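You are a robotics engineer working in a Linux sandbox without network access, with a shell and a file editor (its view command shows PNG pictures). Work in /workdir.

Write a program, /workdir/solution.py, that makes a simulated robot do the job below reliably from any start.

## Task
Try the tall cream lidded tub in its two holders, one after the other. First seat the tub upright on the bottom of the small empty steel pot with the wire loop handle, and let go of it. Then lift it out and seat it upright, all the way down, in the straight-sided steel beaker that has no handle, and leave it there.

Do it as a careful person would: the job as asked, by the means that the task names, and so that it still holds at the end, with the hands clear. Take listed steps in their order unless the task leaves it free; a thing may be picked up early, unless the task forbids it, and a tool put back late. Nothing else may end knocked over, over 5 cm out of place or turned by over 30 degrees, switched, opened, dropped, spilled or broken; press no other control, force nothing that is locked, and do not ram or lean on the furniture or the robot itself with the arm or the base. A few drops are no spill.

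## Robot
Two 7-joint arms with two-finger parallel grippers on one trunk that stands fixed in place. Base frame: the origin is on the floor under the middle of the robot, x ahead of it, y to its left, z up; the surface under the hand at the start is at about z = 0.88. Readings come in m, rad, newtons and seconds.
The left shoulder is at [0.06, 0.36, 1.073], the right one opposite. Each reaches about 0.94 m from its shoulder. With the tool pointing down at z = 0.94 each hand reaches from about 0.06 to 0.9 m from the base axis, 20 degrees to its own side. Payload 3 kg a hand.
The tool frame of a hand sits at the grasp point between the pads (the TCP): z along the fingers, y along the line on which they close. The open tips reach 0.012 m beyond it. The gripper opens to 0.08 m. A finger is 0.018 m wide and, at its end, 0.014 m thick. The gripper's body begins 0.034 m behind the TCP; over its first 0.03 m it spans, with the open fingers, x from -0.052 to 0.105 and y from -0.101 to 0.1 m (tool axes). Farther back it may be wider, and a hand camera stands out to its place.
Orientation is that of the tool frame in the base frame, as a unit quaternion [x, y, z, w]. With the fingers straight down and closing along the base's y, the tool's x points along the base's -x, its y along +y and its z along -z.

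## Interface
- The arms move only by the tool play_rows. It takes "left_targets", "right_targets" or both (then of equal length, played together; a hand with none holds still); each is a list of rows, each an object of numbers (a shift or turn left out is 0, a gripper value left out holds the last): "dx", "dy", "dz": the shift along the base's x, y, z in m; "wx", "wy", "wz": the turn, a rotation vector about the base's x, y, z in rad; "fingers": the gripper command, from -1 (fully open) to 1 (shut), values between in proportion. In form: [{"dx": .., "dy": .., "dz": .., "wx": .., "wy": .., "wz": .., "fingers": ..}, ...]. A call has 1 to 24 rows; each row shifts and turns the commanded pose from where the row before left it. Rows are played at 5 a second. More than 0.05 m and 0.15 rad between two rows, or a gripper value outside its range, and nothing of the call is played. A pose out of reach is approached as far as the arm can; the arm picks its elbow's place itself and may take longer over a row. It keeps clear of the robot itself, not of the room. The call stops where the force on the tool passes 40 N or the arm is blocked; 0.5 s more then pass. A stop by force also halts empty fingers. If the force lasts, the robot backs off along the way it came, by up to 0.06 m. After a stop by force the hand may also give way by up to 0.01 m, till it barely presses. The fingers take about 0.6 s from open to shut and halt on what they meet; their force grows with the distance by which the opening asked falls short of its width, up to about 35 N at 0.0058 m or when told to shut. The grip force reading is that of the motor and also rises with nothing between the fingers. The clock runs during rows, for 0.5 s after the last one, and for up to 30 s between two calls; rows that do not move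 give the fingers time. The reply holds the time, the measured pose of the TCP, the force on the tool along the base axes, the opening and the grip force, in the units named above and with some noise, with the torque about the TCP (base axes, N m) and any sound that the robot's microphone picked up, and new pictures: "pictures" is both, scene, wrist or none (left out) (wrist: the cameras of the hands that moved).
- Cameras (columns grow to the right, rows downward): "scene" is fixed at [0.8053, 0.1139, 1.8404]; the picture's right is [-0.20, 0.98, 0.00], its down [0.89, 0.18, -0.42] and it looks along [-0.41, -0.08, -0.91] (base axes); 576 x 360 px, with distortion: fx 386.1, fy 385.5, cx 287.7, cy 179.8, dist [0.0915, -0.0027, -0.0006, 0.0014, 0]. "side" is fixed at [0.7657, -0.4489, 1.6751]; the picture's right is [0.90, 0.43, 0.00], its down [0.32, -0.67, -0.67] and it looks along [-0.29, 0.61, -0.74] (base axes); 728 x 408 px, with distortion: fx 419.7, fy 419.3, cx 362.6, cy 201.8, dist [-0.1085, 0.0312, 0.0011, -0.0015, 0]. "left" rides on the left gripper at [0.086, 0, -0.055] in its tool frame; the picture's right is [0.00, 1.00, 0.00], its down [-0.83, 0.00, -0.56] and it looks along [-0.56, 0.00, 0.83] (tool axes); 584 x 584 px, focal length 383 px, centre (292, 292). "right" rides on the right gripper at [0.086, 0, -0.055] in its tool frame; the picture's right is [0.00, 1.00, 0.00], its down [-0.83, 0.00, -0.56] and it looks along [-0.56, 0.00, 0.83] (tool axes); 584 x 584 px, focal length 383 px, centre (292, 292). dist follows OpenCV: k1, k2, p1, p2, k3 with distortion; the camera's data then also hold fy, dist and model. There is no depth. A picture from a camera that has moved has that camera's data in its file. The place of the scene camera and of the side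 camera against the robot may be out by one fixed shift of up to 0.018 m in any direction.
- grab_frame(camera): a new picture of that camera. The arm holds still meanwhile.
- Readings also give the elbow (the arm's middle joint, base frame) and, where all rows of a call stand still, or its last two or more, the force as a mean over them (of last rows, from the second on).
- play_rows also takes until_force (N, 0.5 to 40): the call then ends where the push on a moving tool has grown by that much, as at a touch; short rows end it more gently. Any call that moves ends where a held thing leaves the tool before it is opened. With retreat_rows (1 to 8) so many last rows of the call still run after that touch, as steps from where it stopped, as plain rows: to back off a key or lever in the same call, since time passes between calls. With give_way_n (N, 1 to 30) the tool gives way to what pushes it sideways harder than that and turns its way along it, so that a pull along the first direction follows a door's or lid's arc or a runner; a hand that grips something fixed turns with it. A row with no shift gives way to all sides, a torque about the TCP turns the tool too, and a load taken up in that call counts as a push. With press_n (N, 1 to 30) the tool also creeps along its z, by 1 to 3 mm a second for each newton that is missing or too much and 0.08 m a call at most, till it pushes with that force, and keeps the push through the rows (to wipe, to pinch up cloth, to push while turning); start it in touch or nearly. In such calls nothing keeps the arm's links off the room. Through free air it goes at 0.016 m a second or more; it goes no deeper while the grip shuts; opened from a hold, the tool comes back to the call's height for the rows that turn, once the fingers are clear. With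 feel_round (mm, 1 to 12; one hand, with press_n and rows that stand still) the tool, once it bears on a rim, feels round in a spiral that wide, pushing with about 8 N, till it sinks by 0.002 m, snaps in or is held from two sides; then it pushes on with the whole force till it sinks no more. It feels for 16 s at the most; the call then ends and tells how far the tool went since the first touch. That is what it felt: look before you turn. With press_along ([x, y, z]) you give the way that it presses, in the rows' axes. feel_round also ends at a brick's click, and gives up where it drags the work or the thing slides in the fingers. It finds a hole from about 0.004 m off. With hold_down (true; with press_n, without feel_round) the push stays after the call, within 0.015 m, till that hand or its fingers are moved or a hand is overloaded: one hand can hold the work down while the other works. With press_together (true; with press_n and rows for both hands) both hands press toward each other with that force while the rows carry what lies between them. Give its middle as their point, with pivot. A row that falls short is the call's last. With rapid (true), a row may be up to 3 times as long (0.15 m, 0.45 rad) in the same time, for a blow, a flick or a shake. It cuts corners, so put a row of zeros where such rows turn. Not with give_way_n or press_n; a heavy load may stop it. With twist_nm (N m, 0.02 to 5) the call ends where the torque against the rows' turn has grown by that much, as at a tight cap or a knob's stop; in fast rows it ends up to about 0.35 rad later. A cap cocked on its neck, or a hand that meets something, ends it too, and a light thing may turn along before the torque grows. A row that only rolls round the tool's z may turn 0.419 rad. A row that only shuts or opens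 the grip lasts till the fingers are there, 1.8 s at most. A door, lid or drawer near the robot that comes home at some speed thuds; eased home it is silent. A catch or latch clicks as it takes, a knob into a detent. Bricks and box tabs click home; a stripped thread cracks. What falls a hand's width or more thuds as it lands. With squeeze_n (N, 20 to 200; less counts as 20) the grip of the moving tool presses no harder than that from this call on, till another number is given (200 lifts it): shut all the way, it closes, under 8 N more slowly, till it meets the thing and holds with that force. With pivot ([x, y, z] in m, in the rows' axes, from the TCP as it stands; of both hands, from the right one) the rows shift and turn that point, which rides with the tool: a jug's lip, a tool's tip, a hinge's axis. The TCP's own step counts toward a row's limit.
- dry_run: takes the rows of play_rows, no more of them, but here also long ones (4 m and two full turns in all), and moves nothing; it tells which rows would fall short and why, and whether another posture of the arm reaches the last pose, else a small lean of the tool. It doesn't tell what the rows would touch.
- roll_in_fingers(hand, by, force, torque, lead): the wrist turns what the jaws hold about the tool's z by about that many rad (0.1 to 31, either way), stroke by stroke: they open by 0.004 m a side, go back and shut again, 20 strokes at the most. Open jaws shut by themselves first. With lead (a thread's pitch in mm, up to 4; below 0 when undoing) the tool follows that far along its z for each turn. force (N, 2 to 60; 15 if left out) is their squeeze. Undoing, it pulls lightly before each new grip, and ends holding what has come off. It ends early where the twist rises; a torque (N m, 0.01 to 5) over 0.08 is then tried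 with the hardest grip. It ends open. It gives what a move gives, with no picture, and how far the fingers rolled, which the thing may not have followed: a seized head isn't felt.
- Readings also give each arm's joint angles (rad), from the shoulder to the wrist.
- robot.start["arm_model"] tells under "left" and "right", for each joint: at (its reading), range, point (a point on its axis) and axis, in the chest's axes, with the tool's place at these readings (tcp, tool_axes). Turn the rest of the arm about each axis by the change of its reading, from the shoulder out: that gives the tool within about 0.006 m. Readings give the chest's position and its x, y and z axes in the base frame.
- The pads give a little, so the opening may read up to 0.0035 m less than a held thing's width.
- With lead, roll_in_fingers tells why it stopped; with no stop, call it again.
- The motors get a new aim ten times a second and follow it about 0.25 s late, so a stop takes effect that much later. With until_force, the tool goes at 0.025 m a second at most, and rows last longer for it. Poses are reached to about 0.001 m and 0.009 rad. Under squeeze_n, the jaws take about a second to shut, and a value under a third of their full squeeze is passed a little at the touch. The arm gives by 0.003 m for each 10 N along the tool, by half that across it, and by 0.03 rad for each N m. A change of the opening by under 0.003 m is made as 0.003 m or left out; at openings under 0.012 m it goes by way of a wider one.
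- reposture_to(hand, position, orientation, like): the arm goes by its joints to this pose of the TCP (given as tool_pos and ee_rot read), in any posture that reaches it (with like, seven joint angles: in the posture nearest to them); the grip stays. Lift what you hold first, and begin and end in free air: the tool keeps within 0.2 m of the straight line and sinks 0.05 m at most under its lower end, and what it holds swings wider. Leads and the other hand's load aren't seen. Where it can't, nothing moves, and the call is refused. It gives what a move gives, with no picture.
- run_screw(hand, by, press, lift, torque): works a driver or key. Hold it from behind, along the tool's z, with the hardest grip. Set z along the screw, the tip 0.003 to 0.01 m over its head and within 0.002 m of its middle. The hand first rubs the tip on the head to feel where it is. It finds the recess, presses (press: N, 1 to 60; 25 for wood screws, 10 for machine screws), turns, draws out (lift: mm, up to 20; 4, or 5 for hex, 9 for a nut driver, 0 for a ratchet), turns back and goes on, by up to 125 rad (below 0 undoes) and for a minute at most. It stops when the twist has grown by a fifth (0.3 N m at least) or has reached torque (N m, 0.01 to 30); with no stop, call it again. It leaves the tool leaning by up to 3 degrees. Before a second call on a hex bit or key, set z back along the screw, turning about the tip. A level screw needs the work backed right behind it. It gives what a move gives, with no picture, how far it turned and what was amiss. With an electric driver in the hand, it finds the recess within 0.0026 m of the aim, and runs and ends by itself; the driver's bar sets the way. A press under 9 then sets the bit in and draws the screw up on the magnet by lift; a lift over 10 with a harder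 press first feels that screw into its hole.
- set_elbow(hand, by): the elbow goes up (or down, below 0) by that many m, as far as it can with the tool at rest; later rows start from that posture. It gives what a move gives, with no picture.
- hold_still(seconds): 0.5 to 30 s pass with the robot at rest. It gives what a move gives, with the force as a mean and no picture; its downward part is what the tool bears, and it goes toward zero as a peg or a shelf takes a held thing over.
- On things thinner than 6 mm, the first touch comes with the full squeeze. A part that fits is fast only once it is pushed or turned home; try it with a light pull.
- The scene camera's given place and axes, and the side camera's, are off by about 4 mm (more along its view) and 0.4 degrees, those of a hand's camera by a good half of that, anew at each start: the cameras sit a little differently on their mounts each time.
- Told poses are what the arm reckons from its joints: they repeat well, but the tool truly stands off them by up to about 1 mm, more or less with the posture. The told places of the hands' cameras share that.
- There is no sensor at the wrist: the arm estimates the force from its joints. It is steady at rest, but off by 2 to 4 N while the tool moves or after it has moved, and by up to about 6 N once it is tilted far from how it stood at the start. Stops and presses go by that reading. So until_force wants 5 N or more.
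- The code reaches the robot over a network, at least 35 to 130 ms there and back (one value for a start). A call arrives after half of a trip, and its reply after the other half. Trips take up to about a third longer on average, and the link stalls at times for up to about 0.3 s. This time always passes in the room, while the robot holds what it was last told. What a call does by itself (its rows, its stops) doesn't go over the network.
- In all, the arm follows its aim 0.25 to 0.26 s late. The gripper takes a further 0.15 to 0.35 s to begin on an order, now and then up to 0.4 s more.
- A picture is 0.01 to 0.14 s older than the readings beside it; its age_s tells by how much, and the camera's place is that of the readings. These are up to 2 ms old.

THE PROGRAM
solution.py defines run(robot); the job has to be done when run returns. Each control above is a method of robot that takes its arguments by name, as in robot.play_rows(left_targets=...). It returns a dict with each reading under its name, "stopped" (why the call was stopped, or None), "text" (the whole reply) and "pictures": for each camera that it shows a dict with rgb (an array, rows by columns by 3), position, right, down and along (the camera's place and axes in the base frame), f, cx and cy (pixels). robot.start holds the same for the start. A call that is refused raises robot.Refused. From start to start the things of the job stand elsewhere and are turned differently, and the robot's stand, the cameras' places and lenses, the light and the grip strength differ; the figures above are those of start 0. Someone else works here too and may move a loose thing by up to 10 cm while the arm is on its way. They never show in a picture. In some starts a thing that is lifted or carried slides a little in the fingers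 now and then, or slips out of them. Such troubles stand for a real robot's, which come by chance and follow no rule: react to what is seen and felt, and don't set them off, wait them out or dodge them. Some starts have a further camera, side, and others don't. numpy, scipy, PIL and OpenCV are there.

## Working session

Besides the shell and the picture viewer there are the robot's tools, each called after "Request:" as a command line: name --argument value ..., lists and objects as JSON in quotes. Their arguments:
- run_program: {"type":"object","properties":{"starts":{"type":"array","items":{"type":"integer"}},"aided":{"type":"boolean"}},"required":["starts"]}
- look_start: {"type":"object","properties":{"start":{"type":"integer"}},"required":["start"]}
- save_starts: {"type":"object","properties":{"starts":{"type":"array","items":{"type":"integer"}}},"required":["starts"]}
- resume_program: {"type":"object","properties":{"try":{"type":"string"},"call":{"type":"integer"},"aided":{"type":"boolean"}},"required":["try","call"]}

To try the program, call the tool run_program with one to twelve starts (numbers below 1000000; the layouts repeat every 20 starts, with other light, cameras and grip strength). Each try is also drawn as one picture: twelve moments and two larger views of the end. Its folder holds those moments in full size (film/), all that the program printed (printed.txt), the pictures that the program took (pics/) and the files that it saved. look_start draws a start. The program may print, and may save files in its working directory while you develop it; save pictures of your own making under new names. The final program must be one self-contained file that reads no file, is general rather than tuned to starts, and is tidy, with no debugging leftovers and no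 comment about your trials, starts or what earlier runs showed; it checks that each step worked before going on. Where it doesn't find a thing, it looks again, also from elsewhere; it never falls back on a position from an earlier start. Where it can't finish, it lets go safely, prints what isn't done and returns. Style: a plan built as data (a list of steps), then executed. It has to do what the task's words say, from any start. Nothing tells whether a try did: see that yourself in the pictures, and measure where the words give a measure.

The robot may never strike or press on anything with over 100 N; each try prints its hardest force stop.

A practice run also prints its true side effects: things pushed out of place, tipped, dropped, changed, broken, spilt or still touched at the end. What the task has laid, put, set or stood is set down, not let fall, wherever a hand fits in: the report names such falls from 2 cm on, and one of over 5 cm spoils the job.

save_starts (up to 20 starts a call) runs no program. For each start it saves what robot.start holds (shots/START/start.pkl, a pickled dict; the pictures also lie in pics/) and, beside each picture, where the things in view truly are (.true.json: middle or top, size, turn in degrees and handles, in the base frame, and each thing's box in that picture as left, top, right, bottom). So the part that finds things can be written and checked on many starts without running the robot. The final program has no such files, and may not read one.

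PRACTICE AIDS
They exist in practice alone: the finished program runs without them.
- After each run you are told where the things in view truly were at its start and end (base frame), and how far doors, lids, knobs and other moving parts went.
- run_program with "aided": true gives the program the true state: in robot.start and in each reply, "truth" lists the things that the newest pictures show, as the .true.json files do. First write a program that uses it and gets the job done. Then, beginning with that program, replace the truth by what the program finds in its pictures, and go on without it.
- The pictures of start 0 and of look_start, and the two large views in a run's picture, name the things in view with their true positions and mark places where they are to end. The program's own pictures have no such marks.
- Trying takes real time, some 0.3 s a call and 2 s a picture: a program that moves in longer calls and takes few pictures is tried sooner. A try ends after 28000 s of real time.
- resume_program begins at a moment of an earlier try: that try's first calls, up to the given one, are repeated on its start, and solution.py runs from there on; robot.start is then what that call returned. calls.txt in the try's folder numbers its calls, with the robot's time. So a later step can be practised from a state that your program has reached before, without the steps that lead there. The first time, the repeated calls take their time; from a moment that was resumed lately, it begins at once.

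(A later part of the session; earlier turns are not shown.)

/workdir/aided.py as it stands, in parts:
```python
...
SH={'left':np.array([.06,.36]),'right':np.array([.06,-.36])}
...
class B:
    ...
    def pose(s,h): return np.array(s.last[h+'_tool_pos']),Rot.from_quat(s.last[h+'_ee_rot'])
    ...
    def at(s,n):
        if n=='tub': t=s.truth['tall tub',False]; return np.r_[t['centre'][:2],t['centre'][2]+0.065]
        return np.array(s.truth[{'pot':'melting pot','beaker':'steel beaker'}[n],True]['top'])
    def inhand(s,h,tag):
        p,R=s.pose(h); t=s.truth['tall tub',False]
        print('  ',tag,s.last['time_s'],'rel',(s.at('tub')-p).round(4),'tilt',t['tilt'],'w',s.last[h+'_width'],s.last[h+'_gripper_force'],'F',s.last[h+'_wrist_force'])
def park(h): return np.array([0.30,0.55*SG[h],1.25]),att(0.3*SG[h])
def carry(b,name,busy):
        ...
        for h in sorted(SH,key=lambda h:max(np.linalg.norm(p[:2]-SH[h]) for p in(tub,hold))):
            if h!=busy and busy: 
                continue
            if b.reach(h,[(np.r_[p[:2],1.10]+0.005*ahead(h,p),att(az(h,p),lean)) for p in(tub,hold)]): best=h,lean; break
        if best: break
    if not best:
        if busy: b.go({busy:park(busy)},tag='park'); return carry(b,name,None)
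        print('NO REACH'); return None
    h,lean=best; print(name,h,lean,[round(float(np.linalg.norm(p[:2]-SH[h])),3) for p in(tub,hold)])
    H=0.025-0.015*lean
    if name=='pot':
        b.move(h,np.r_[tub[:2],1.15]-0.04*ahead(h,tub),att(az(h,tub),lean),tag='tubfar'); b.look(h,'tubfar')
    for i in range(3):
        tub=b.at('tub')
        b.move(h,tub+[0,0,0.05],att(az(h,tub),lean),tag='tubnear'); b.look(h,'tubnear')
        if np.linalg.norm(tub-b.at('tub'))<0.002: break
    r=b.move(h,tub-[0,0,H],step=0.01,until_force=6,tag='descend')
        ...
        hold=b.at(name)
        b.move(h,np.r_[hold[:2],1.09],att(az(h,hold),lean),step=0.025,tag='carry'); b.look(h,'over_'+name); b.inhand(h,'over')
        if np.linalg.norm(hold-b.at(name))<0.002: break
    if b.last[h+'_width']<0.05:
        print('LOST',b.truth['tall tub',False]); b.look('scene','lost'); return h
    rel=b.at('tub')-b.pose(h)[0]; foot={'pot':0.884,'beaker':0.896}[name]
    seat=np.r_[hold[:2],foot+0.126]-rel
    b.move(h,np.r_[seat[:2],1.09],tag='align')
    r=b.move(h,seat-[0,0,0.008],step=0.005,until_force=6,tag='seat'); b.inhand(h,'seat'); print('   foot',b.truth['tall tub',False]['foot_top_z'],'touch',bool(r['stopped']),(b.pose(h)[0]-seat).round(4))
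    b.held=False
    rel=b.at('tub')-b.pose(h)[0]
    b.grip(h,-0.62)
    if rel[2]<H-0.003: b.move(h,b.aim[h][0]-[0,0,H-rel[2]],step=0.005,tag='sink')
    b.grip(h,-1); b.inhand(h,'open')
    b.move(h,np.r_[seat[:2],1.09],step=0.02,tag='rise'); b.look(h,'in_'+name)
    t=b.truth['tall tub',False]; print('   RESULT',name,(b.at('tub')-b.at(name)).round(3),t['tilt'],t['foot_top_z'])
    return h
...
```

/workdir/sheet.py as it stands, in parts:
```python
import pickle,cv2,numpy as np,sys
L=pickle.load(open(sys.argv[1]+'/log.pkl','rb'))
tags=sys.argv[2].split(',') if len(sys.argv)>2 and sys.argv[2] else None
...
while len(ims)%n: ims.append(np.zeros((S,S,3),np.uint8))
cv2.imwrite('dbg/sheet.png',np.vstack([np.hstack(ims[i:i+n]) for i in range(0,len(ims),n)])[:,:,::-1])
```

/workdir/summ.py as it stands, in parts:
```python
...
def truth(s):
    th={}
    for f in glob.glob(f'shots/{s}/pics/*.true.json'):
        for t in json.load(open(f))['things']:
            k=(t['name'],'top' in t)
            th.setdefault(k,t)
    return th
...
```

```bash
cd /workdir; python3 - <<'E'
s=open('aided.py').read()
s=s.replace("""        print('  ',tag,s.last['time_s'],'rel'""","""        rel=s.at('tub')-p
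        if tag=='shut': s.rel0=rel
        if np.linalg.norm(rel-s.rel0)<0.0025 and t['tilt']<2: return
        s.rel0=rel
        print('  ',tag,s.last['time_s'],'rel'""")
s=s.replace("""; print('   foot',b.truth['tall tub',False]['foot_top_z'],'touch',bool(r['stopped']),(b.pose(h)[0]-seat).round(4))""","")
s=s.replace("""; print(name,h,lean,[round(float(np.linalg.norm(p[:2]-SH[h])),3) for p in(tub,hold)])""","")
s=s.replace("""print('   RESULT',name,""","""print('R',name,h,lean,""")
open('aided.py','w').write(s)
E
cp aided.py solution.py
```

```text
(no output)
```

Request:
run_program --starts '[6,8,9,10,11,12,13,14,15,16,17,19]' --aided true

```text
start 6: the program ran to its end; ended at 56 s after 36 calls; force stops 0; side effects: none; picture: runs/007_start6/film.png
truly, at the start (base frame, m): tall tub middle [0.662, -0.289, 0.941], turned 94.0 degrees; melting pot top [0.553, 0.21, 0.884], turned 143.0 degrees; steel beaker top [0.566, 0.002, 0.884], turned -123.0 degrees; melting pot middle [0.518, 0.237, 0.909], turned 143.0 degrees; tall tub lid middle [0.662, -0.289, 1.001], turned 94.0 degrees; steel beaker middle [0.566, 0.002, 0.917], turned -123.0 degrees; clean paper cup middle [0.734, 0.36, 0.916], turned -158.0 degrees; dye bottle cap middle [0.859, 0.229, 0.932], turned 125.0 degrees; fragrance bottle cap middle [0.862, 0.322, 0.964], turned 100.0 degrees; lamp key middle [0.82, -0.165, 0.94], slid to -0.0 (shut 0.0, open 0.002); fragrance bottle cap middle [0.874, 0.293, 0.964], turned 100.0 degrees
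truly, at the end (base frame, m): tall tub middle [0.565, 0.002, 0.957], turned 123.0 degrees; melting pot top [0.553, 0.21, 0.884], turned 143.0 degrees; tall tub lid middle [0.565, 0.003, 1.018], turned 123.0 degrees; steel beaker middle [0.565, 0.002, 0.917], turned -123.0 degrees; melting pot middle [0.518, 0.237, 0.909], turned 143.0 degrees; lamp key middle [0.82, -0.165, 0.94], slid to -0.0 (shut 0.0, open 0.002); fan blades middle [0.446, 0.924, 1.1], turned to 0.0 degrees (shut 0.0, open 360.0); used wick tab middle [0.903, 0.056, 0.958], turned 90.0 degrees
truly, parts that move: lamp key slides from 0 (shut) to 2 (open) mm: -0 at the start, -0 to -0 on the way, -0 at the end; fan blades turns from 0 (shut) to 360 (open) degrees: 0 at the start, 0 to 0 on the way, 0 at the end; dial turns from 0 (shut) to 355 (open) degrees: 0 at the start, 0 to 0 on the way, 0 at the end; kitchen scale tare button slides from 0 (shut) to 2 (open) mm: -0 at the start, -0 to -0 on the way, -0 at the end
R pot right 0 [0.    0.001 0.126] 0 [0.884, 1.006]
R beaker right 0 [0.    0.    0.138] 0 [0.896, 1.019]

start 8: the program ran to its end; ended at 54 s after 36 calls; force stops 0; side effects: none; picture: runs/007_start8/film.png
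truly, at the start (base frame, m): tall tub middle [0.576, -0.242, 0.941], turned 46.0 degrees; melting pot top [0.634, 0.08, 0.884], turned 36.0 degrees; steel beaker top [0.56, -0.089, 0.884], turned -167.0 degrees; tall tub lid middle [0.576, -0.242, 1.001], turned 46.0 degrees; melting pot middle [0.67, 0.106, 0.909], turned 36.0 degrees; dial middle [0.745, -0.45, 0.928], turned to 0.0 degrees (shut 0.0, open 355.0); steel beaker middle [0.56, -0.089, 0.917], turned -167.0 degrees; kitchen timer middle [0.745, -0.45, 0.897], turned -90.0 degrees; clean paper cup middle [0.734, 0.31, 0.916], turned -158.0 degrees; lamp key middle [0.82, -0.215, 0.94], slid to -0.0 (shut 0.0, open 0.002); fragrance bottle cap middle [0.862, 0.272, 0.964], turned 100.0 degrees; fragrance bottle cap middle [0.874, 0.243, 0.964], turned 100.0 degrees; dye bottle cap middle [0.859, 0.179, 0.932], turned 125.0 degrees
truly, at the end (base frame, m): tall tub middle [0.56, -0.089, 0.957], turned 62.0 degrees; melting pot top [0.634, 0.08, 0.884], turned 36.0 degrees; steel beaker top [0.56, -0.088, 0.884], turned -167.0 degrees; tall tub lid middle [0.56, -0.089, 1.018], turned 62.0 degrees; steel beaker middle [0.56, -0.088, 0.917], turned -167.0 degrees; melting pot middle [0.67, 0.106, 0.909], turned 36.0 degrees; fan blades middle [0.446, 0.874, 1.1], turned to 0.0 degrees (shut 0.0, open 360.0); lamp key middle [0.82, -0.215, 0.94], slid to -0.0 (shut 0.0, open 0.002); used wick tab middle [0.89, -0.028, 0.958], turned 90.0 degrees
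truly, parts that move: dial turns from 0 (shut) to 355 (open) degrees: 0 at the start, 0 to 0 on the way, 0 at the end; lamp key slides from 0 (shut) to 2 (open) mm: -0 at the start, -0 to -0 on the way, -0 at the end; fan blades turns from 0 (shut) to 360 (open) degrees: 0 at the start, 0 to 0 on the way, 0 at the end
R pot right 0 [-0.001 -0.001  0.126] 0 [0.884, 1.006]
R beaker right 0 [ 0.    -0.001  0.138] 0 [0.896, 1.019]

start 9: the program ran to its end; ended at 56 s after 36 calls; force stops 0; side effects: none; picture: runs/007_start9/film.png
truly, at the start (base frame, m): tall tub middle [0.524, -0.225, 0.941], turned 42.0 degrees; melting pot top [0.516, 0.217, 0.884], turned -33.0 degrees; steel beaker top [0.467, 0.02, 0.884], turned 154.0 degrees; tall tub lid middle [0.524, -0.225, 1.001], turned 42.0 degrees; clean paper cup middle [0.734, 0.36, 0.916], turned -158.0 degrees; melting pot middle [0.553, 0.193, 0.909], turned -33.0 degrees; fragrance bottle cap middle [0.862, 0.322, 0.964], turned 100.0 degrees; dial middle [0.745, -0.4, 0.928], turned to 0.0 degrees (shut 0.0, open 355.0); fragrance bottle cap middle [0.874, 0.293, 0.964], turned 100.0 degrees; dye bottle cap middle [0.864, 0.264, 0.932], turned 56.0 degrees; dye bottle cap middle [0.859, 0.229, 0.932], turned 125.0 degrees; kitchen timer middle [0.745, -0.4, 0.897], turned -90.0 degrees; fragrance bottle middle [0.862, 0.322, 0.926], turned 100.0 degrees; candle wick middle [0.849, 0.346, 0.916], turned 90.0 degrees; fragrance bottle middle [0.874, 0.293, 0.926], turned 100.0 degrees; candle wick middle [0.847, 0.36, 0.916], turned 90.0 degrees
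truly, at the end (base frame, m): tall tub middle [0.466, 0.019, 0.957], turned 70.0 degrees; melting pot top [0.516, 0.217, 0.884], turned -33.0 degrees; steel beaker top [0.466, 0.019, 0.884], turned 154.0 degrees; tall tub lid middle [0.466, 0.019, 1.018], turned 70.0 degrees; steel beaker middle [0.466, 0.019, 0.917], turned 154.0 degrees; melting pot middle [0.553, 0.193, 0.909], turned -33.0 degrees; fan blades middle [0.446, 0.924, 1.1], turned to 0.0 degrees (shut 0.0, open 360.0)
truly, parts that move: dial turns from 0 (shut) to 355 (open) degrees: 0 at the start, 0 to 0 on the way, 0 at the end; fan blades turns from 0 (shut) to 360 (open) degrees: 0 at the start, 0 to 0 on the way, 0 at the end; lamp key slides from 0 (shut) to 2 (open) mm: -0 at the start, -0 to -0 on the way, -0 at the end
R pot right 0 [0.002 0.    0.126] 0 [0.884, 1.006]
R beaker right 0 [0.    0.    0.138] 0 [0.896, 1.018]

start 10: the program ran to its end; ended at 57 s after 36 calls; force stops 0; side effects: none; picture: runs/007_start10/film.png
truly, at the start (base frame, m): tall tub middle [0.658, -0.302, 0.941], turned 52.0 degrees; melting pot top [0.426, 0.242, 0.884], turned -83.0 degrees; steel beaker top [0.61, -0.148, 0.884], turned -25.0 degrees; tall tub lid middle [0.658, -0.302, 1.001], turned 52.0 degrees; dial middle [0.695, -0.4, 0.928], turned to 0.0 degrees (shut 0.0, open 355.0); steel beaker middle [0.61, -0.148, 0.917], turned -25.0 degrees; kitchen timer middle [0.695, -0.4, 0.897], turned -90.0 degrees; dye bottle cap middle [0.809, 0.229, 0.932], turned 125.0 degrees; melting pot middle [0.431, 0.198, 0.909], turned -83.0 degrees; fragrance bottle cap middle [0.824, 0.293, 0.964], turned 100.0 degrees; fragrance bottle cap middle [0.812, 0.322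, 0.964], turned 100.0 degrees; used wick tab middle [0.853, 0.056, 0.958], turned 90.0 degrees; dye bottle cap middle [0.814, 0.264, 0.932], turned 56.0 degrees; used wick tab middle [0.863, 0.065, 0.958], turned 90.0 degrees; dye bottle cap middle [0.837, 0.23, 0.932], turned 91.0 degrees; clean paper cup middle [0.684, 0.36, 0.916], turned -158.0 degrees
truly, at the end (base frame, m): tall tub middle [0.609, -0.147, 0.957], turned 68.0 degrees; melting pot top [0.426, 0.242, 0.884], turned -83.0 degrees; steel beaker top [0.609, -0.147, 0.884], turned -25.0 degrees; tall tub lid middle [0.609, -0.147, 1.018], turned 68.0 degrees; steel beaker middle [0.609, -0.147, 0.917], turned -25.0 degrees; lamp key middle [0.77, -0.165, 0.94], slid to -0.0 (shut 0.0, open 0.002); dome lamp middle [0.809, -0.171, 0.913], turned 102.0 degrees; dial middle [0.695, -0.4, 0.928], turned to 0.0 degrees (shut 0.0, open 355.0); chopstick middle [0.872, -0.017, 0.975], turned 150.0 degrees; kitchen timer middle [0.695, -0.4, 0.897], turned -90.0 degrees; chopstick middle [0.882, -0.008, 0.974], turned 152.0 degrees; flower glass middle [0.835, -0.002, 0.913], turned 126.0 degrees; used wick tab middle [0.877, -0.007, 0.958], turned 90.0 degrees; cut wick end middle [0.891, -0.034, 0.957], turned -95.0 degrees; wax cake middle [0.878, 0.01, 0.951], turned 90.0 degrees; fan blades middle [0.396, 0.924, 1.1], turned to 0.0 degrees (shut 0.0, open 360.0)
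truly, parts that move: dial turns from 0 (shut) to 355 (open) degrees: 0 at the start, 0 to 0 on the way, 0 at the end; fan blades turns from 0 (shut) to 360 (open) degrees: 0 at the start, 0 to 0 on the way, 0 at the end; lamp key slides from 0 (shut) to 2 (open) mm: -0 at the start, -0 to -0 on the way, -0 at the end; kitchen scale tare button slides from 0 (shut) to 2 (open) mm: -0 at the start, -0 to -0 on the way, -0 at the end
R pot right 0 [-0.002  0.001  0.126] 0 [0.884, 1.006]
R beaker right 0 [0.    0.    0.138] 0 [0.896, 1.019]

start 11: the program ran to its end; ended at 54 s after 36 calls; force stops 0; side effects: none; picture: runs/007_start11/film.png
truly, at the start (base frame, m): tall tub middle [0.39, -0.057, 0.941], turned 15.0 degrees; melting pot top [0.377, 0.184, 0.884], turned 90.0 degrees; steel beaker top [0.54, 0.197, 0.884], turned -149.0 degrees; tall tub lid middle [0.39, -0.057, 1.001], turned 15.0 degrees; lamp key middle [0.72, -0.165, 0.94], slid to -0.0 (shut 0.0, open 0.002); steel beaker middle [0.54, 0.197, 0.917], turned -149.0 degrees; melting pot middle [0.377, 0.228, 0.909], turned 90.0 degrees; dome lamp middle [0.759, -0.171, 0.913], turned 102.0 degrees; used wick tab middle [0.79, 0.022, 0.958], turned 90.0 degrees; cut wick end middle [0.801, 0.005, 0.957], turned 131.0 degrees; chopstick middle [0.822, -0.017, 0.975], turned 150.0 degrees; used wick tab middle [0.807, 0.01, 0.958], turned 90.0 degrees; cut wick end middle [0.796, 0.037, 0.956], turned 130.0 degrees; chopstick middle [0.832, -0.008, 0.974], turned 152.0 degrees; clean paper cup middle [0.634, 0.36, 0.916], turned -158.0 degrees; cut wick end middle [0.82, 0.006, 0.957], turned -131.0 degrees
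truly, at the end (base frame, m): tall tub middle [0.539, 0.197, 0.957], turned 48.0 degrees; melting pot top [0.377, 0.184, 0.884], turned 90.0 degrees; steel beaker top [0.539, 0.197, 0.884], turned -149.0 degrees; tall tub lid middle [0.539, 0.198, 1.018], turned 48.0 degrees; steel beaker middle [0.539, 0.197, 0.917], turned -149.0 degrees; melting pot middle [0.377, 0.228, 0.909], turned 90.0 degrees; clean paper cup middle [0.634, 0.36, 0.916], turned -158.0 degrees; dye bottle cap middle [0.759, 0.229, 0.932], turned 125.0 degrees; fragrance bottle cap middle [0.762, 0.322, 0.964], turned 100.0 degrees; fragrance bottle cap middle [0.774, 0.293, 0.964], turned 100.0 degrees; dye bottle cap middle [0.764, 0.264, 0.932], turned 56.0 degrees; dye bottle middle [0.759, 0.229, 0.91], turned 125.0 degrees; dye bottle cap middle [0.787, 0.23, 0.932], turned 91.0 degrees; dye bottle cap middle [0.787, 0.252, 0.932], turned 128.0 degrees; dye bottle middle [0.764, 0.264, 0.91], turned 56.0 degrees; flower glass middle [0.777, 0.173, 0.913], turned 101.0 degrees
truly, parts that move: lamp key slides from 0 (shut) to 2 (open) mm: -0 at the start, -0 to -0 on the way, -0 at the end; dial turns from 0 (shut) to 355 (open) degrees: 0 at the start, 0 to 0 on the way, 0 at the end
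R pot left 0 [ 0.    -0.001  0.126] 0 [0.884, 1.006]
R beaker left 0 [0.    0.    0.138] 0 [0.896, 1.019]

start 12: the program ran to its end; ended at 59 s after 37 calls; force stops 0; side effects: none; picture: runs/007_start12/film.png
truly, at the start (base frame, m): tall tub middle [0.448, -0.009, 0.941], turned -105.0 degrees; melting pot top [0.44, 0.314, 0.884], turned 59.0 degrees; steel beaker top [0.584, -0.089, 0.884], turned -138.0 degrees; tall tub lid middle [0.448, -0.009, 1.001], turned -105.0 degrees; steel beaker middle [0.584, -0.089, 0.917], turned -138.0 degrees; lamp key middle [0.77, -0.165, 0.94], slid to -0.0 (shut 0.0, open 0.002); melting pot middle [0.462, 0.352, 0.909], turned 59.0 degrees; dial middle [0.695, -0.4, 0.928], turned to 0.0 degrees (shut 0.0, open 355.0); dome lamp middle [0.809, -0.171, 0.913], turned 102.0 degrees; kitchen timer middle [0.695, -0.4, 0.897], turned -90.0 degrees; clean paper cup middle [0.684, 0.36, 0.916], turned -158.0 degrees; chopstick middle [0.872, -0.017, 0.975], turned 150.0 degrees; chopstick middle [0.882, -0.008, 0.974], turned 152.0 degrees; flower glass middle [0.835, -0.002, 0.913], turned 126.0 degrees; used wick tab middle [0.877, -0.007, 0.958], turned 90.0 degrees; cut wick end middle [0.891, -0.034, 0.957], turned -95.0 degrees
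truly, at the end (base frame, m): tall tub middle [0.586, -0.088, 0.957], turned -99.0 degrees; melting pot top [0.44, 0.314, 0.884], turned 59.0 degrees; steel beaker top [0.586, -0.088, 0.884], turned -138.0 degrees; tall tub lid middle [0.585, -0.088, 1.018], turned -99.0 degrees; steel beaker middle [0.586, -0.088, 0.917], turned -138.0 degrees; lamp key middle [0.77, -0.165, 0.94], slid to -0.0 (shut 0.0, open 0.002); dome lamp middle [0.809, -0.171, 0.913], turned 102.0 degrees; chopstick middle [0.872, -0.017, 0.975], turned 150.0 degrees; flower glass middle [0.835, -0.002, 0.913], turned 126.0 degrees; chopstick middle [0.882, -0.008, 0.974], turned 152.0 degrees; wax cake middle [0.878, 0.01, 0.951], turned 90.0 degrees; cut wick end middle [0.891, -0.034, 0.957], turned -95.0 degrees; flower glass middle [0.832, 0.056, 0.913], turned 104.0 degrees; cut wick end middle [0.898, -0.041, 0.957], turned -124.0 degrees; dial middle [0.695, -0.4, 0.928], turned to 0.0 degrees (shut 0.0, open 355.0); kidney dish middle [0.916, -0.002, 0.965], turned 90.0 degrees
truly, parts that move: lamp key slides from 0 (shut) to 2 (open) mm: -0 at the start, -0 to -0 on the way, -0 at the end; dial turns from 0 (shut) to 355 (open) degrees: 0 at the start, 0 to 0 on the way, 0 at the end
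R pot left 0 [-0.001 -0.002  0.126] 0 [0.884, 1.006]
   lift 42.0 rel [0.0006 0.0002 0.015 ] tilt 0 w 0.0611 28.4 F [0.8, -0.7, -1.2]
   open 55.7 rel [0.0009 0.0013 0.025 ] tilt 0 w 0.08 0.1 F [-0.5, 0.2, -0.2]
R beaker left 0 [0.    0.    0.138] 0 [0.896, 1.019]

start 13: the program ran to its end; ended at 58 s after 39 calls; force stops 0; side effects: none; picture: runs/007_start13/film.png
truly, at the start (base frame, m): tall tub middle [0.618, -0.179, 0.941], turned 53.0 degrees; melting pot top [0.678, 0.186, 0.884], turned -142.0 degrees; steel beaker top [0.482, -0.08, 0.884], turned 144.0 degrees; tall tub lid middle [0.618, -0.179, 1.001], turned 53.0 degrees; steel beaker middle [0.482, -0.08, 0.917], turned 144.0 degrees; lamp key middle [0.77, -0.214, 0.94], slid to -0.0 (shut 0.0, open 0.002); dial middle [0.695, -0.45, 0.928], turned to 0.0 degrees (shut 0.0, open 355.0); kitchen timer middle [0.695, -0.45, 0.897], turned -90.0 degrees; melting pot middle [0.643, 0.159, 0.909], turned -142.0 degrees; dome lamp middle [0.809, -0.221, 0.913], turned 102.0 degrees; clean paper cup middle [0.684, 0.31, 0.916], turned -158.0 degrees; fragrance bottle cap middle [0.812, 0.272, 0.964], turned 100.0 degrees; fragrance bottle cap middle [0.824, 0.244, 0.964], turned 100.0 degrees; charging lead middle [0.851, -0.335, 0.882]; chopstick middle [0.872, -0.067, 0.975], turned 150.0 degrees; dye bottle cap middle [0.809, 0.179, 0.932], turned 125.0 degrees
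truly, at the end (base frame, m): tall tub middle [0.481, -0.08, 0.957], turned 55.0 degrees; melting pot top [0.679, 0.186, 0.884], turned -141.0 degrees; steel beaker top [0.481, -0.08, 0.884], turned 144.0 degrees; tall tub lid middle [0.482, -0.081, 1.018], turned 55.0 degrees; steel beaker middle [0.481, -0.08, 0.917], turned 144.0 degrees; lamp key middle [0.77, -0.214, 0.94], slid to -0.0 (shut 0.0, open 0.002); melting pot middle [0.645, 0.158, 0.909], turned -141.0 degrees
truly, parts that move: lamp key slides from 0 (shut) to 2 (open) mm: -0 at the start, -0 to -0 on the way, -0 at the end; dial turns from 0 (shut) to 355 (open) degrees: 0 at the start, 0 to 0 on the way, 0 at the end
   lift 18.7 rel [ 0.002  -0.0029  0.0157] tilt 5 w 0.0612 34.6 F [-1.6, 0.9, -3.0]
   over 22.4 rel [ 0.0033 -0.0006  0.0148] tilt 5 w 0.0612 34.9 F [0.6, -0.1, -0.6]
   seat 28.4 rel [ 0.003  -0.0012  0.0158] tilt 5 w 0.0612 35.4 F [0.1, 0.2, 0.8]
  MOVED tall tub [0.    0.004 0.   ] yaw -3.0 at grip 29.9
   open 32.5 rel [0.0024 0.0011 0.0208] tilt 0 w 0.08 0.1 F [-0.3, 0.8, 0.5]
R pot left 0.13 [-0.001  0.     0.126] 0 [0.884, 1.006]
R beaker left 0 [0.    0.    0.138] 0 [0.896, 1.018]

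start 14: the program ran to its end; ended at 58 s after 37 calls; force stops 0; side effects: none; picture: runs/007_start14/film.png
truly, at the start (base frame, m): tall tub middle [0.534, -0.219, 0.941], turned 74.0 degrees; melting pot top [0.478, 0.36, 0.884], turned 118.0 degrees; steel beaker top [0.654, -0.138, 0.884], turned -92.0 degrees; tall tub lid middle [0.534, -0.219, 1.001], turned 74.0 degrees; dial middle [0.695, -0.4, 0.928], turned to 0.0 degrees (shut 0.0, open 355.0); steel beaker middle [0.654, -0.138, 0.917], turned -92.0 degrees; fragrance bottle cap middle [0.812, 0.322, 0.964], turned 100.0 degrees; fragrance bottle cap middle [0.824, 0.294, 0.964], turned 100.0 degrees; clean paper cup middle [0.684, 0.36, 0.916], turned -158.0 degrees; dye bottle cap middle [0.809, 0.229, 0.932], turned 125.0 degrees; lamp key middle [0.77, -0.164, 0.94], slid to -0.0 (shut 0.0, open 0.002); melting pot middle [0.457, 0.399, 0.909], turned 118.0 degrees; dye bottle cap middle [0.814, 0.264, 0.932], turned 56.0 degrees; kitchen timer middle [0.695, -0.4, 0.897], turned -90.0 degrees; dye bottle cap middle [0.837, 0.231, 0.932], turned 91.0 degrees; dye bottle cap middle [0.837, 0.252, 0.932], turned 128.0 degrees
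truly, at the end (base frame, m): tall tub middle [0.654, -0.137, 0.957], turned 84.0 degrees; melting pot top [0.478, 0.36, 0.884], turned 118.0 degrees; tall tub lid middle [0.654, -0.137, 1.018], turned 84.0 degrees; steel beaker middle [0.653, -0.137, 0.917], turned -92.0 degrees; lamp key middle [0.77, -0.164, 0.94], slid to -0.0 (shut 0.0, open 0.002); dome lamp middle [0.809, -0.171, 0.913], turned 102.0 degrees; chopstick middle [0.872, -0.017, 0.975], turned 150.0 degrees; used wick tab middle [0.84, 0.023, 0.958], turned 90.0 degrees; chopstick middle [0.882, -0.008, 0.974], turned 152.0 degrees; dial middle [0.695, -0.4, 0.928], turned to 0.0 degrees (shut 0.0, open 355.0); flower glass middle [0.835, -0.001, 0.913], turned 126.0 degrees; wax cake middle [0.878, 0.01, 0.951], turned 90.0 degrees; kidney dish middle [0.916, -0.002, 0.965], turned 90.0 degrees; kitchen timer middle [0.695, -0.4, 0.897], turned -90.0 degrees; flower glass middle [0.832, 0.057, 0.913], turned 104.0 degrees; charging lead middle [0.851, -0.285, 0.882]
truly, parts that move: dial turns from 0 (shut) to 355 (open) degrees: 0 at the start, 0 to 0 on the way, 0 at the end; lamp key slides from 0 (shut) to 2 (open) mm: -0 at the start, -0 to -0 on the way, -0 at the end
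R pot left 0 [0.    0.    0.126] 0 [0.884, 1.006]
R beaker left 0.13 [0.001 0.    0.138] 0 [0.896, 1.019]

start 15: the program ran to its end; ended at 57 s after 38 calls; force stops 0; side effects: none; picture: runs/007_start15/film.png
truly, at the start (base frame, m): tall tub middle [0.48, -0.091, 0.941], turned 150.0 degrees; melting pot top [0.708, 0.181, 0.884], turned 171.0 degrees; steel beaker top [0.635, -0.017, 0.884], turned 35.0 degrees; tall tub lid middle [0.48, -0.091, 1.001], turned 150.0 degrees; melting pot middle [0.665, 0.188, 0.909], turned 171.0 degrees; clean paper cup middle [0.734, 0.31, 0.916], turned -158.0 degrees; steel beaker middle [0.635, -0.017, 0.917], turned 35.0 degrees; fragrance bottle cap middle [0.862, 0.272, 0.964], turned 100.0 degrees; fragrance bottle cap middle [0.874, 0.243, 0.964], turned 100.0 degrees; dye bottle cap middle [0.864, 0.214, 0.932], turned 56.0 degrees; dye bottle cap middle [0.859, 0.179, 0.932], turned 125.0 degrees; lamp key middle [0.82, -0.215, 0.94], slid to -0.0 (shut 0.0, open 0.002)
truly, at the end (base frame, m): tall tub middle [0.634, -0.017, 0.957], turned 159.0 degrees; melting pot top [0.708, 0.181, 0.884], turned 171.0 degrees; steel beaker top [0.635, -0.017, 0.884], turned 34.0 degrees; tall tub lid middle [0.634, -0.017, 1.018], turned 159.0 degrees; steel beaker middle [0.635, -0.017, 0.917], turned 34.0 degrees; melting pot middle [0.665, 0.188, 0.909], turned 171.0 degrees; used wick tab middle [0.89, -0.028, 0.958], turned 90.0 degrees; cut wick end middle [0.896, -0.013, 0.956], turned 130.0 degrees; cut wick end middle [0.901, -0.045, 0.957], turned 131.0 degrees; used wick tab middle [0.903, 0.006, 0.958], turned 90.0 degrees; lamp key middle [0.82, -0.215, 0.94], slid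 to -0.0 (shut 0.0, open 0.002); cut wick end middle [0.908, -0.023, 0.956], turned -161.0 degrees; used wick tab middle [0.907, -0.04, 0.958], turned 90.0 degrees; used wick tab middle [0.911, -0.008, 0.958], turned 90.0 degrees; chopstick middle [0.922, -0.067, 0.975], turned 150.0 degrees; used wick tab middle [0.913, 0.015, 0.958], turned 90.0 degrees
truly, parts that move: lamp key slides from 0 (shut) to 2 (open) mm: -0 at the start, -0 to -0 on the way, -0 at the end; fan blades turns from 0 (shut) to 360 (open) degrees: 0 at the start, 0 to 0 on the way, 0 at the end
   lift 18.0 rel [ 0.0007 -0.0008  0.0143] tilt 0 w 0.0613 23.7 F [1.4, 0.8, 0.3]
   open 31.8 rel [0.0014 0.0016 0.0248] tilt 0 w 0.08 0.1 F [0.4, 0.2, 1.9]
R pot left 0 [0.    0.001 0.126] 0 [0.884, 1.006]
   lift 42.1 rel [ 0.001  -0.0002  0.0151] tilt 0 w 0.0609 24.1 F [2.1, 0.2, -0.5]
   open 53.9 rel [ 0.     -0.0003  0.0254] tilt 0 w 0.0798 0.0 F [-0.2, -0.7, 2.8]
R beaker left 0 [-0.001  0.     0.138] 0 [0.896, 1.019]

start 16: the program ran to its end; ended at 54 s after 37 calls; force stops 0; side effects: none; picture: runs/007_start16/film.png
truly, at the start (base frame, m): tall tub middle [0.442, -0.031, 0.941], turned 25.0 degrees; melting pot top [0.599, 0.104, 0.884], turned 22.0 degrees; steel beaker top [0.606, -0.07, 0.884], turned -11.0 degrees; tall tub lid middle [0.442, -0.031, 1.001], turned 25.0 degrees; steel beaker middle [0.606, -0.07, 0.917], turned -11.0 degrees; clean paper cup middle [0.684, 0.31, 0.916], turned -158.0 degrees; melting pot middle [0.64, 0.121, 0.909], turned 22.0 degrees; lamp key middle [0.77, -0.214, 0.94], slid to -0.0 (shut 0.0, open 0.002); fragrance bottle cap middle [0.812, 0.272, 0.964], turned 100.0 degrees; dial middle [0.695, -0.45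, 0.928], turned to 0.0 degrees (shut 0.0, open 355.0); fragrance bottle cap middle [0.824, 0.244, 0.964], turned 100.0 degrees; kitchen timer middle [0.695, -0.45, 0.897], turned -90.0 degrees; dome lamp middle [0.809, -0.221, 0.913], turned 102.0 degrees; dye bottle cap middle [0.814, 0.214, 0.932], turned 56.0 degrees; dye bottle cap middle [0.809, 0.179, 0.932], turned 125.0 degrees; fragrance bottle middle [0.812, 0.272, 0.926], turned 100.0 degrees
truly, at the end (base frame, m): tall tub middle [0.604, -0.07, 0.957], turned 34.0 degrees; melting pot top [0.599, 0.104, 0.884], turned 22.0 degrees; steel beaker top [0.604, -0.07, 0.884], turned -11.0 degrees; tall tub lid middle [0.605, -0.07, 1.018], turned 34.0 degrees; steel beaker middle [0.604, -0.07, 0.917], turned -11.0 degrees; melting pot middle [0.64, 0.121, 0.909], turned 22.0 degrees; lamp key middle [0.77, -0.214, 0.94], slid to -0.0 (shut 0.0, open 0.002); cut wick end middle [0.836, -0.045, 0.957], turned 104.0 degrees; used wick tab middle [0.84, -0.027, 0.958], turned 90.0 degrees; cut wick end middle [0.846, -0.013, 0.956], turned 130.0 degrees; used wick tab middle [0.858, -0.04, 0.958], turned 90.0 degrees; chopstick middle [0.872, -0.067, 0.975], turned 150.0 degrees; used wick tab middle [0.853, 0.006, 0.958], turned 90.0 degrees; used wick tab middle [0.861, -0.008, 0.958], turned 90.0 degrees; chopstick middle [0.882, -0.058, 0.974], turned 152.0 degrees; flower glass middle [0.835, -0.051, 0.913], turned 126.0 degrees
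truly, parts that move: lamp key slides from 0 (shut) to 2 (open) mm: -0 at the start, -0 to -0 on the way, -0 at the end; dial turns from 0 (shut) to 355 (open) degrees: 0 at the start, 0 to 0 on the way, 0 at the end; fan blades turns from 0 (shut) to 360 (open) degrees: 0 at the start, 0 to 0 on the way, 0 at the end
R pot left 0 [-0.001  0.001  0.126] 0 [0.884, 1.006]
   lift 39.4 rel [ 0.0002 -0.0003  0.0149] tilt 0 w 0.0615 0.3 F [0.2, -0.3, 0.3]
   open 50.8 rel [-0.0004 -0.0011  0.0252] tilt 0 w 0.0795 0.0 F [0.2, 0.6, 1.7]
R beaker left 0 [0.    0.    0.138] 0 [0.896, 1.019]

start 17: the program ran to its end; ended at 51 s after 36 calls; force stops 0; side effects: none; picture: runs/007_start17/film.png
truly, at the start (base frame, m): tall tub middle [0.522, -0.294, 0.941], turned -7.0 degrees; melting pot top [0.419, -0.038, 0.884], turned -98.0 degrees; steel beaker top [0.458, 0.09, 0.884], turned -77.0 degrees; tall tub lid middle [0.522, -0.294, 1.001], turned -7.0 degrees; fragrance bottle cap middle [0.774, 0.243, 0.964], turned 100.0 degrees; fragrance bottle cap middle [0.762, 0.272, 0.964], turned 100.0 degrees; dye bottle cap middle [0.759, 0.179, 0.932], turned 125.0 degrees; dye bottle cap middle [0.764, 0.214, 0.932], turned 56.0 degrees; dye bottle cap middle [0.787, 0.18, 0.932], turned 91.0 degrees; dye bottle cap middle [0.787, 0.202, 0.932], turned 128.0 degrees; dye bottle middle [0.759, 0.179, 0.91], turned 125.0 degrees; flower glass middle [0.777, 0.123, 0.913], turned 101.0 degrees; fragrance bottle middle [0.774, 0.243, 0.926], turned 100.0 degrees; dye bottle middle [0.764, 0.214, 0.91], turned 56.0 degrees; used wick tab middle [0.803, 0.006, 0.958], turned 90.0 degrees; fragrance bottle middle [0.762, 0.272, 0.926], turned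 100.0 degrees
truly, at the end (base frame, m): tall tub middle [0.458, 0.09, 0.957], turned 34.0 degrees; melting pot top [0.419, -0.038, 0.884], turned -98.0 degrees; steel beaker top [0.458, 0.09, 0.884], turned -77.0 degrees; tall tub lid middle [0.458, 0.09, 1.018], turned 34.0 degrees; steel beaker middle [0.458, 0.09, 0.917], turned -77.0 degrees; melting pot middle [0.413, -0.082, 0.909], turned -98.0 degrees; clean paper cup middle [0.634, 0.31, 0.916], turned -158.0 degrees; dye bottle cap middle [0.759, 0.179, 0.932], turned 125.0 degrees; dye bottle cap middle [0.764, 0.214, 0.932], turned 56.0 degrees; fragrance bottle cap middle [0.774, 0.243, 0.964], turned 100.0 degrees; fragrance bottle cap middle [0.762, 0.272, 0.964], turned 100.0 degrees; dye bottle middle [0.759, 0.179, 0.91], turned 125.0 degrees
truly, parts that move: dial turns from 0 (shut) to 355 (open) degrees: 0 at the start, 0 to 0 on the way, 0 at the end; lamp key slides from 0 (shut) to 2 (open) mm: -0 at the start, -0 to -0 on the way, -0 at the end; kitchen scale tare button slides from 0 (shut) to 2 (open) mm: -0 at the start, -0 to -0 on the way, -0 at the end
R pot right 0 [0.    0.    0.126] 0 [0.884, 1.006]
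R beaker right 0 [0.    0.    0.138] 0 [0.896, 1.019]

start 19: the program ran to its end; ended at 59 s after 39 calls; force stops 0; side effects: none; picture: runs/007_start19/film.png
truly, at the start (base frame, m): tall tub middle [0.548, -0.232, 0.941], turned 45.0 degrees; melting pot top [0.606, 0.431, 0.884], turned 169.0 degrees; steel beaker top [0.691, 0.0, 0.884], turned -93.0 degrees; tall tub lid middle [0.548, -0.232, 1.001], turned 45.0 degrees; melting pot middle [0.563, 0.439, 0.909], turned 169.0 degrees; dial middle [0.745, -0.35, 0.928], turned to 0.0 degrees (shut 0.0, open 355.0); lamp key middle [0.82, -0.115, 0.94], slid to -0.0 (shut 0.0, open 0.002); clean paper cup middle [0.734, 0.41, 0.916], turned -158.0 degrees; kitchen timer middle [0.745, -0.35, 0.897], turned -90.0 degrees; steel beaker middle [0.691, 0.0, 0.917], turned -93.0 degrees; dome lamp middle [0.859, -0.121, 0.913], turned 102.0 degrees; fragrance bottle cap middle [0.862, 0.372, 0.964], turned 100.0 degrees; fragrance bottle cap middle [0.874, 0.343, 0.964], turned 100.0 degrees; dye bottle cap middle [0.864, 0.314, 0.932], turned 56.0 degrees; dye bottle cap middle [0.859, 0.279, 0.932], turned 125.0 degrees; charging lead middle [0.901, -0.236, 0.882]
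truly, at the end (base frame, m): tall tub middle [0.69, 0.001, 0.957], turned 67.0 degrees; melting pot top [0.606, 0.431, 0.884], turned 169.0 degrees; tall tub lid middle [0.69, 0.001, 1.018], turned 67.0 degrees; steel beaker middle [0.69, 0.001, 0.917], turned -93.0 degrees; lamp key middle [0.82, -0.115, 0.94], slid to -0.0 (shut 0.0, open 0.002); used wick tab middle [0.89, 0.072, 0.958], turned 90.0 degrees; chopstick middle [0.922, 0.033, 0.975], turned 150.0 degrees; used wick tab middle [0.907, 0.06, 0.958], turned 90.0 degrees; chopstick middle [0.932, 0.042, 0.974], turned 152.0 degrees; used wick tab middle [0.903, 0.106, 0.958], turned 90.0 degrees; used wick tab middle [0.911, 0.092, 0.958], turned 90.0 degrees; cut wick end middle [0.93, 0.003, 0.957], turned 121.0 degrees; used wick tab middle [0.927, 0.043, 0.958], turned 90.0 degrees; flower glass middle [0.885, 0.048, 0.913], turned 126.0 degrees; wax cake middle [0.928, 0.06, 0.951], turned 90.0 degrees; dome lamp middle [0.859, -0.121, 0.913], turned 102.0 degrees
truly, parts that move: dial turns from 0 (shut) to 355 (open) degrees: 0 at the start, 0 to 0 on the way, 0 at the end; lamp key slides from 0 (shut) to 2 (open) mm: -0 at the start, -0 to -0 on the way, -0 at the end; kitchen scale tare button slides from 0 (shut) to 2 (open) mm: -0 at the start, -0 to -0 on the way, -0 at the end
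R pot left 0.13 [-0.002  0.     0.126] 0 [0.884, 1.006]
R beaker left 0 [0.    0.    0.138] 0 [0.896, 1.019]
```

```bash
cd /workdir; cat > data.py <<'E'
import pickle,glob,numpy as np,cv2
def load(pat,tags=None):
    out=[]
    for d in sorted(sum([glob.glob('runs/'+p) for p in pat.split(',')],[])):
        try: L=pickle.load(open(d+'/log.pkl','rb'))
        except Exception: continue
        for e in L:
            if tags and e['tag'] not in tags: continue
            for c,p in e['pictures'].items():
                T={(t['name'],'top' in t):t for t in (e.get('truth') or [])}
                out.append(dict(run=d[5:],tag=e['tag'],cam=c,pic=p,T=T,read=e['read']))
    return out
def sheet(ims,S=390,name='dbg/sheet.png',labels=None,W=1560):
    n=W//S; o=[]
    for i,im in enumerate(ims):
        im=cv2.resize(im,(S,S),interpolation=cv2.INTER_AREA if im.shape[0]>S else cv2.INTER_CUBIC).copy()
        if labels: cv2.putText(im,labels[i],(5,16),0,.5,(255,0,0),1)
        o.append(im)
    while len(o)%n: o.append(np.zeros((S,S,3),np.uint8))
    cv2.imwrite(name,np.vstack([np.hstack(o[i:i+n]) for i in range(0,len(o),n)])[:,:,::-1])
E
python3 - <<'E'
from data import *
D=load('007_start13,006_start7,007_start6',['survey','tubnear','over_pot','in_pot','over_beaker','in_beaker'])
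print(len(D))
sheet([d['pic']['rgb'] for d in D],260,labels=[d['run'][4:]+' '+d['tag'] for d in D])
E
```

```text
24
```

View /workdir/dbg/sheet.png

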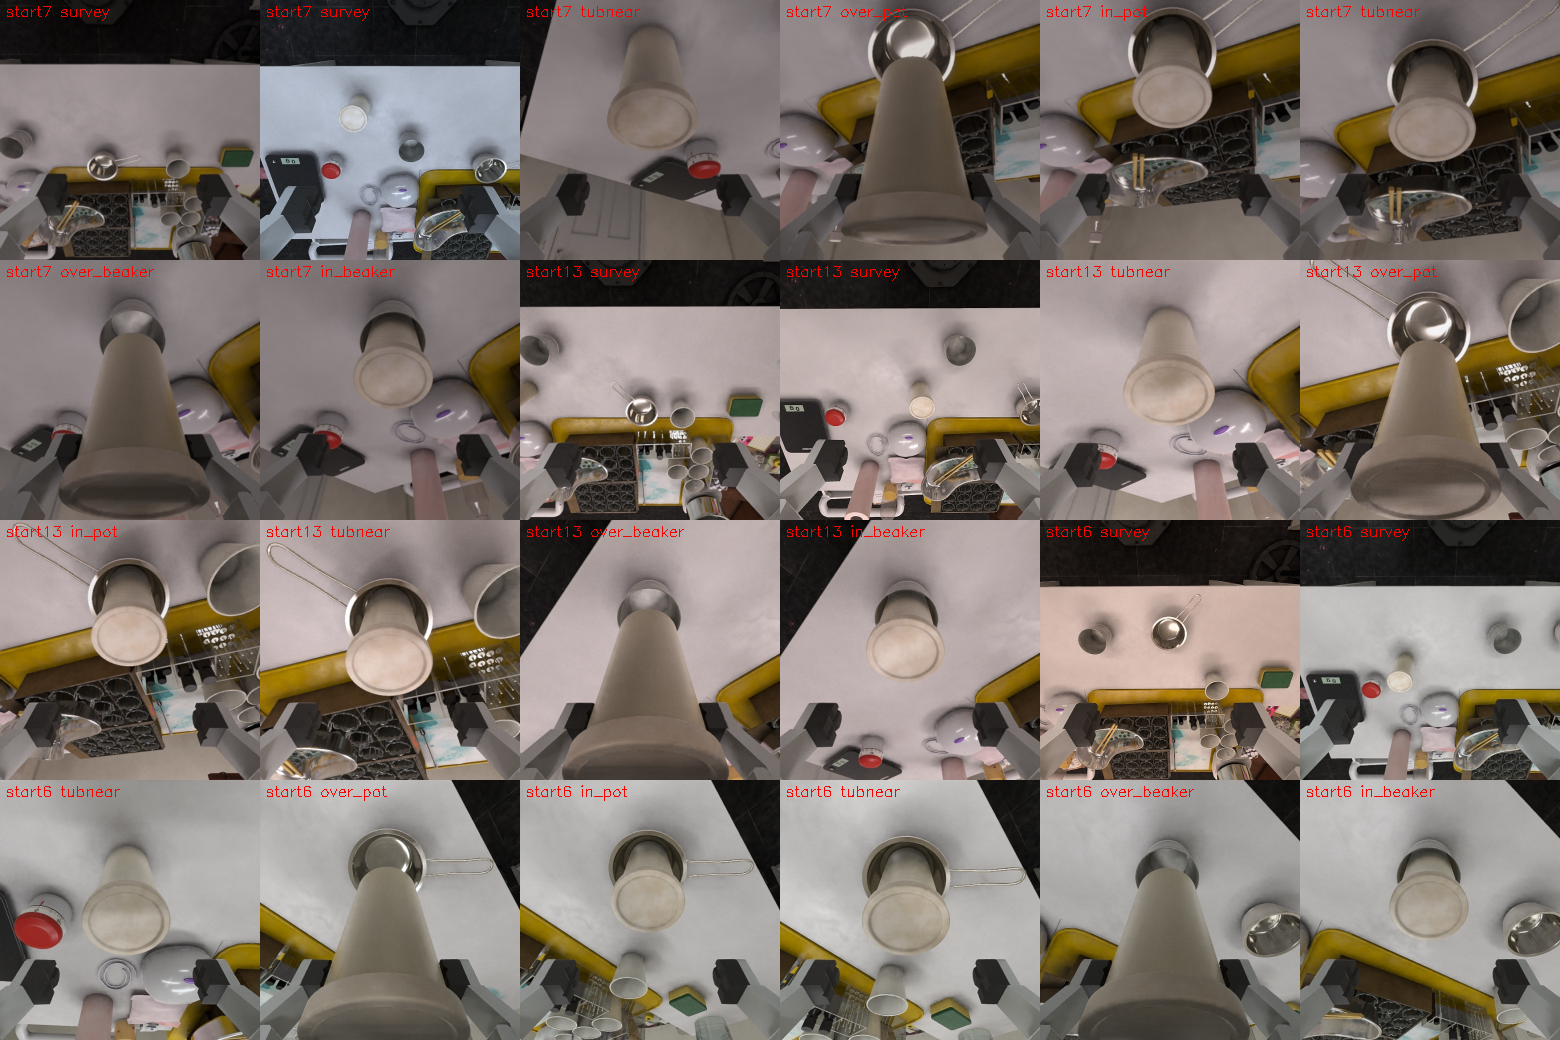

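```bash
cd /workdir; cat > prof.py <<'E'
from data import *
# polar unwrap of rims on their planes, averaged, to read off ring radii
def proj(p,X):
    d=X-p['position']; z=d@p['along']; return np.stack([p['cx']+p['f']*(d@p['right'])/z,p['cy']+p['f']*(d@p['down'])/z],-1)
def rect(d,c,z,R=0.06,n=390):
    g=np.linspace(-R,R,n); X,Y=np.meshgrid(g,g,indexing='ij')
    uv=proj(d['pic'],np.stack([c[0]+X,c[1]+Y,z+0*X],-1)).astype(np.float32)-0.5
    im=cv2.remap(d['pic']['rgb'],uv[...,0],uv[...,1],cv2.INTER_CUBIC)
    return np.clip(im*(200/np.percentile(im,90)),0,255).astype(np.uint8)
ims=[]
for run in ['006_start0','007_start12','007_start16']:
  D=load(run)
  g=lambda t:[d for d in D if d['tag']==t][0]
  d=g('tubnear'); ims.append(rect(d,d['T']['tall tub',False]['centre'],1.006))
  d=g('over_pot'); ims.append(rect(d,d['T']['melting pot',True]['top'],0.937))
  d=g('over_beaker'); ims.append(rect(d,d['T']['steel beaker',True]['top'],0.954))
  d=[d for d in D if d['tag']=='survey' and d['cam']=='left'][0]; ims.append(rect(d,d['T']['clean paper cup',False]['centre'],0.951))
for im in ims:
    for r in (.03,.035,.04,.045):
        for a in np.arange(0,6.28,.4): cv2.circle(im,(int(195+r/.06*195*np.cos(a)),int(195+r/.06*195*np.sin(a))),1,(255,0,0),-1)
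sheet(ims,390)
E
python3 prof.py
```

```text
(no output)
```

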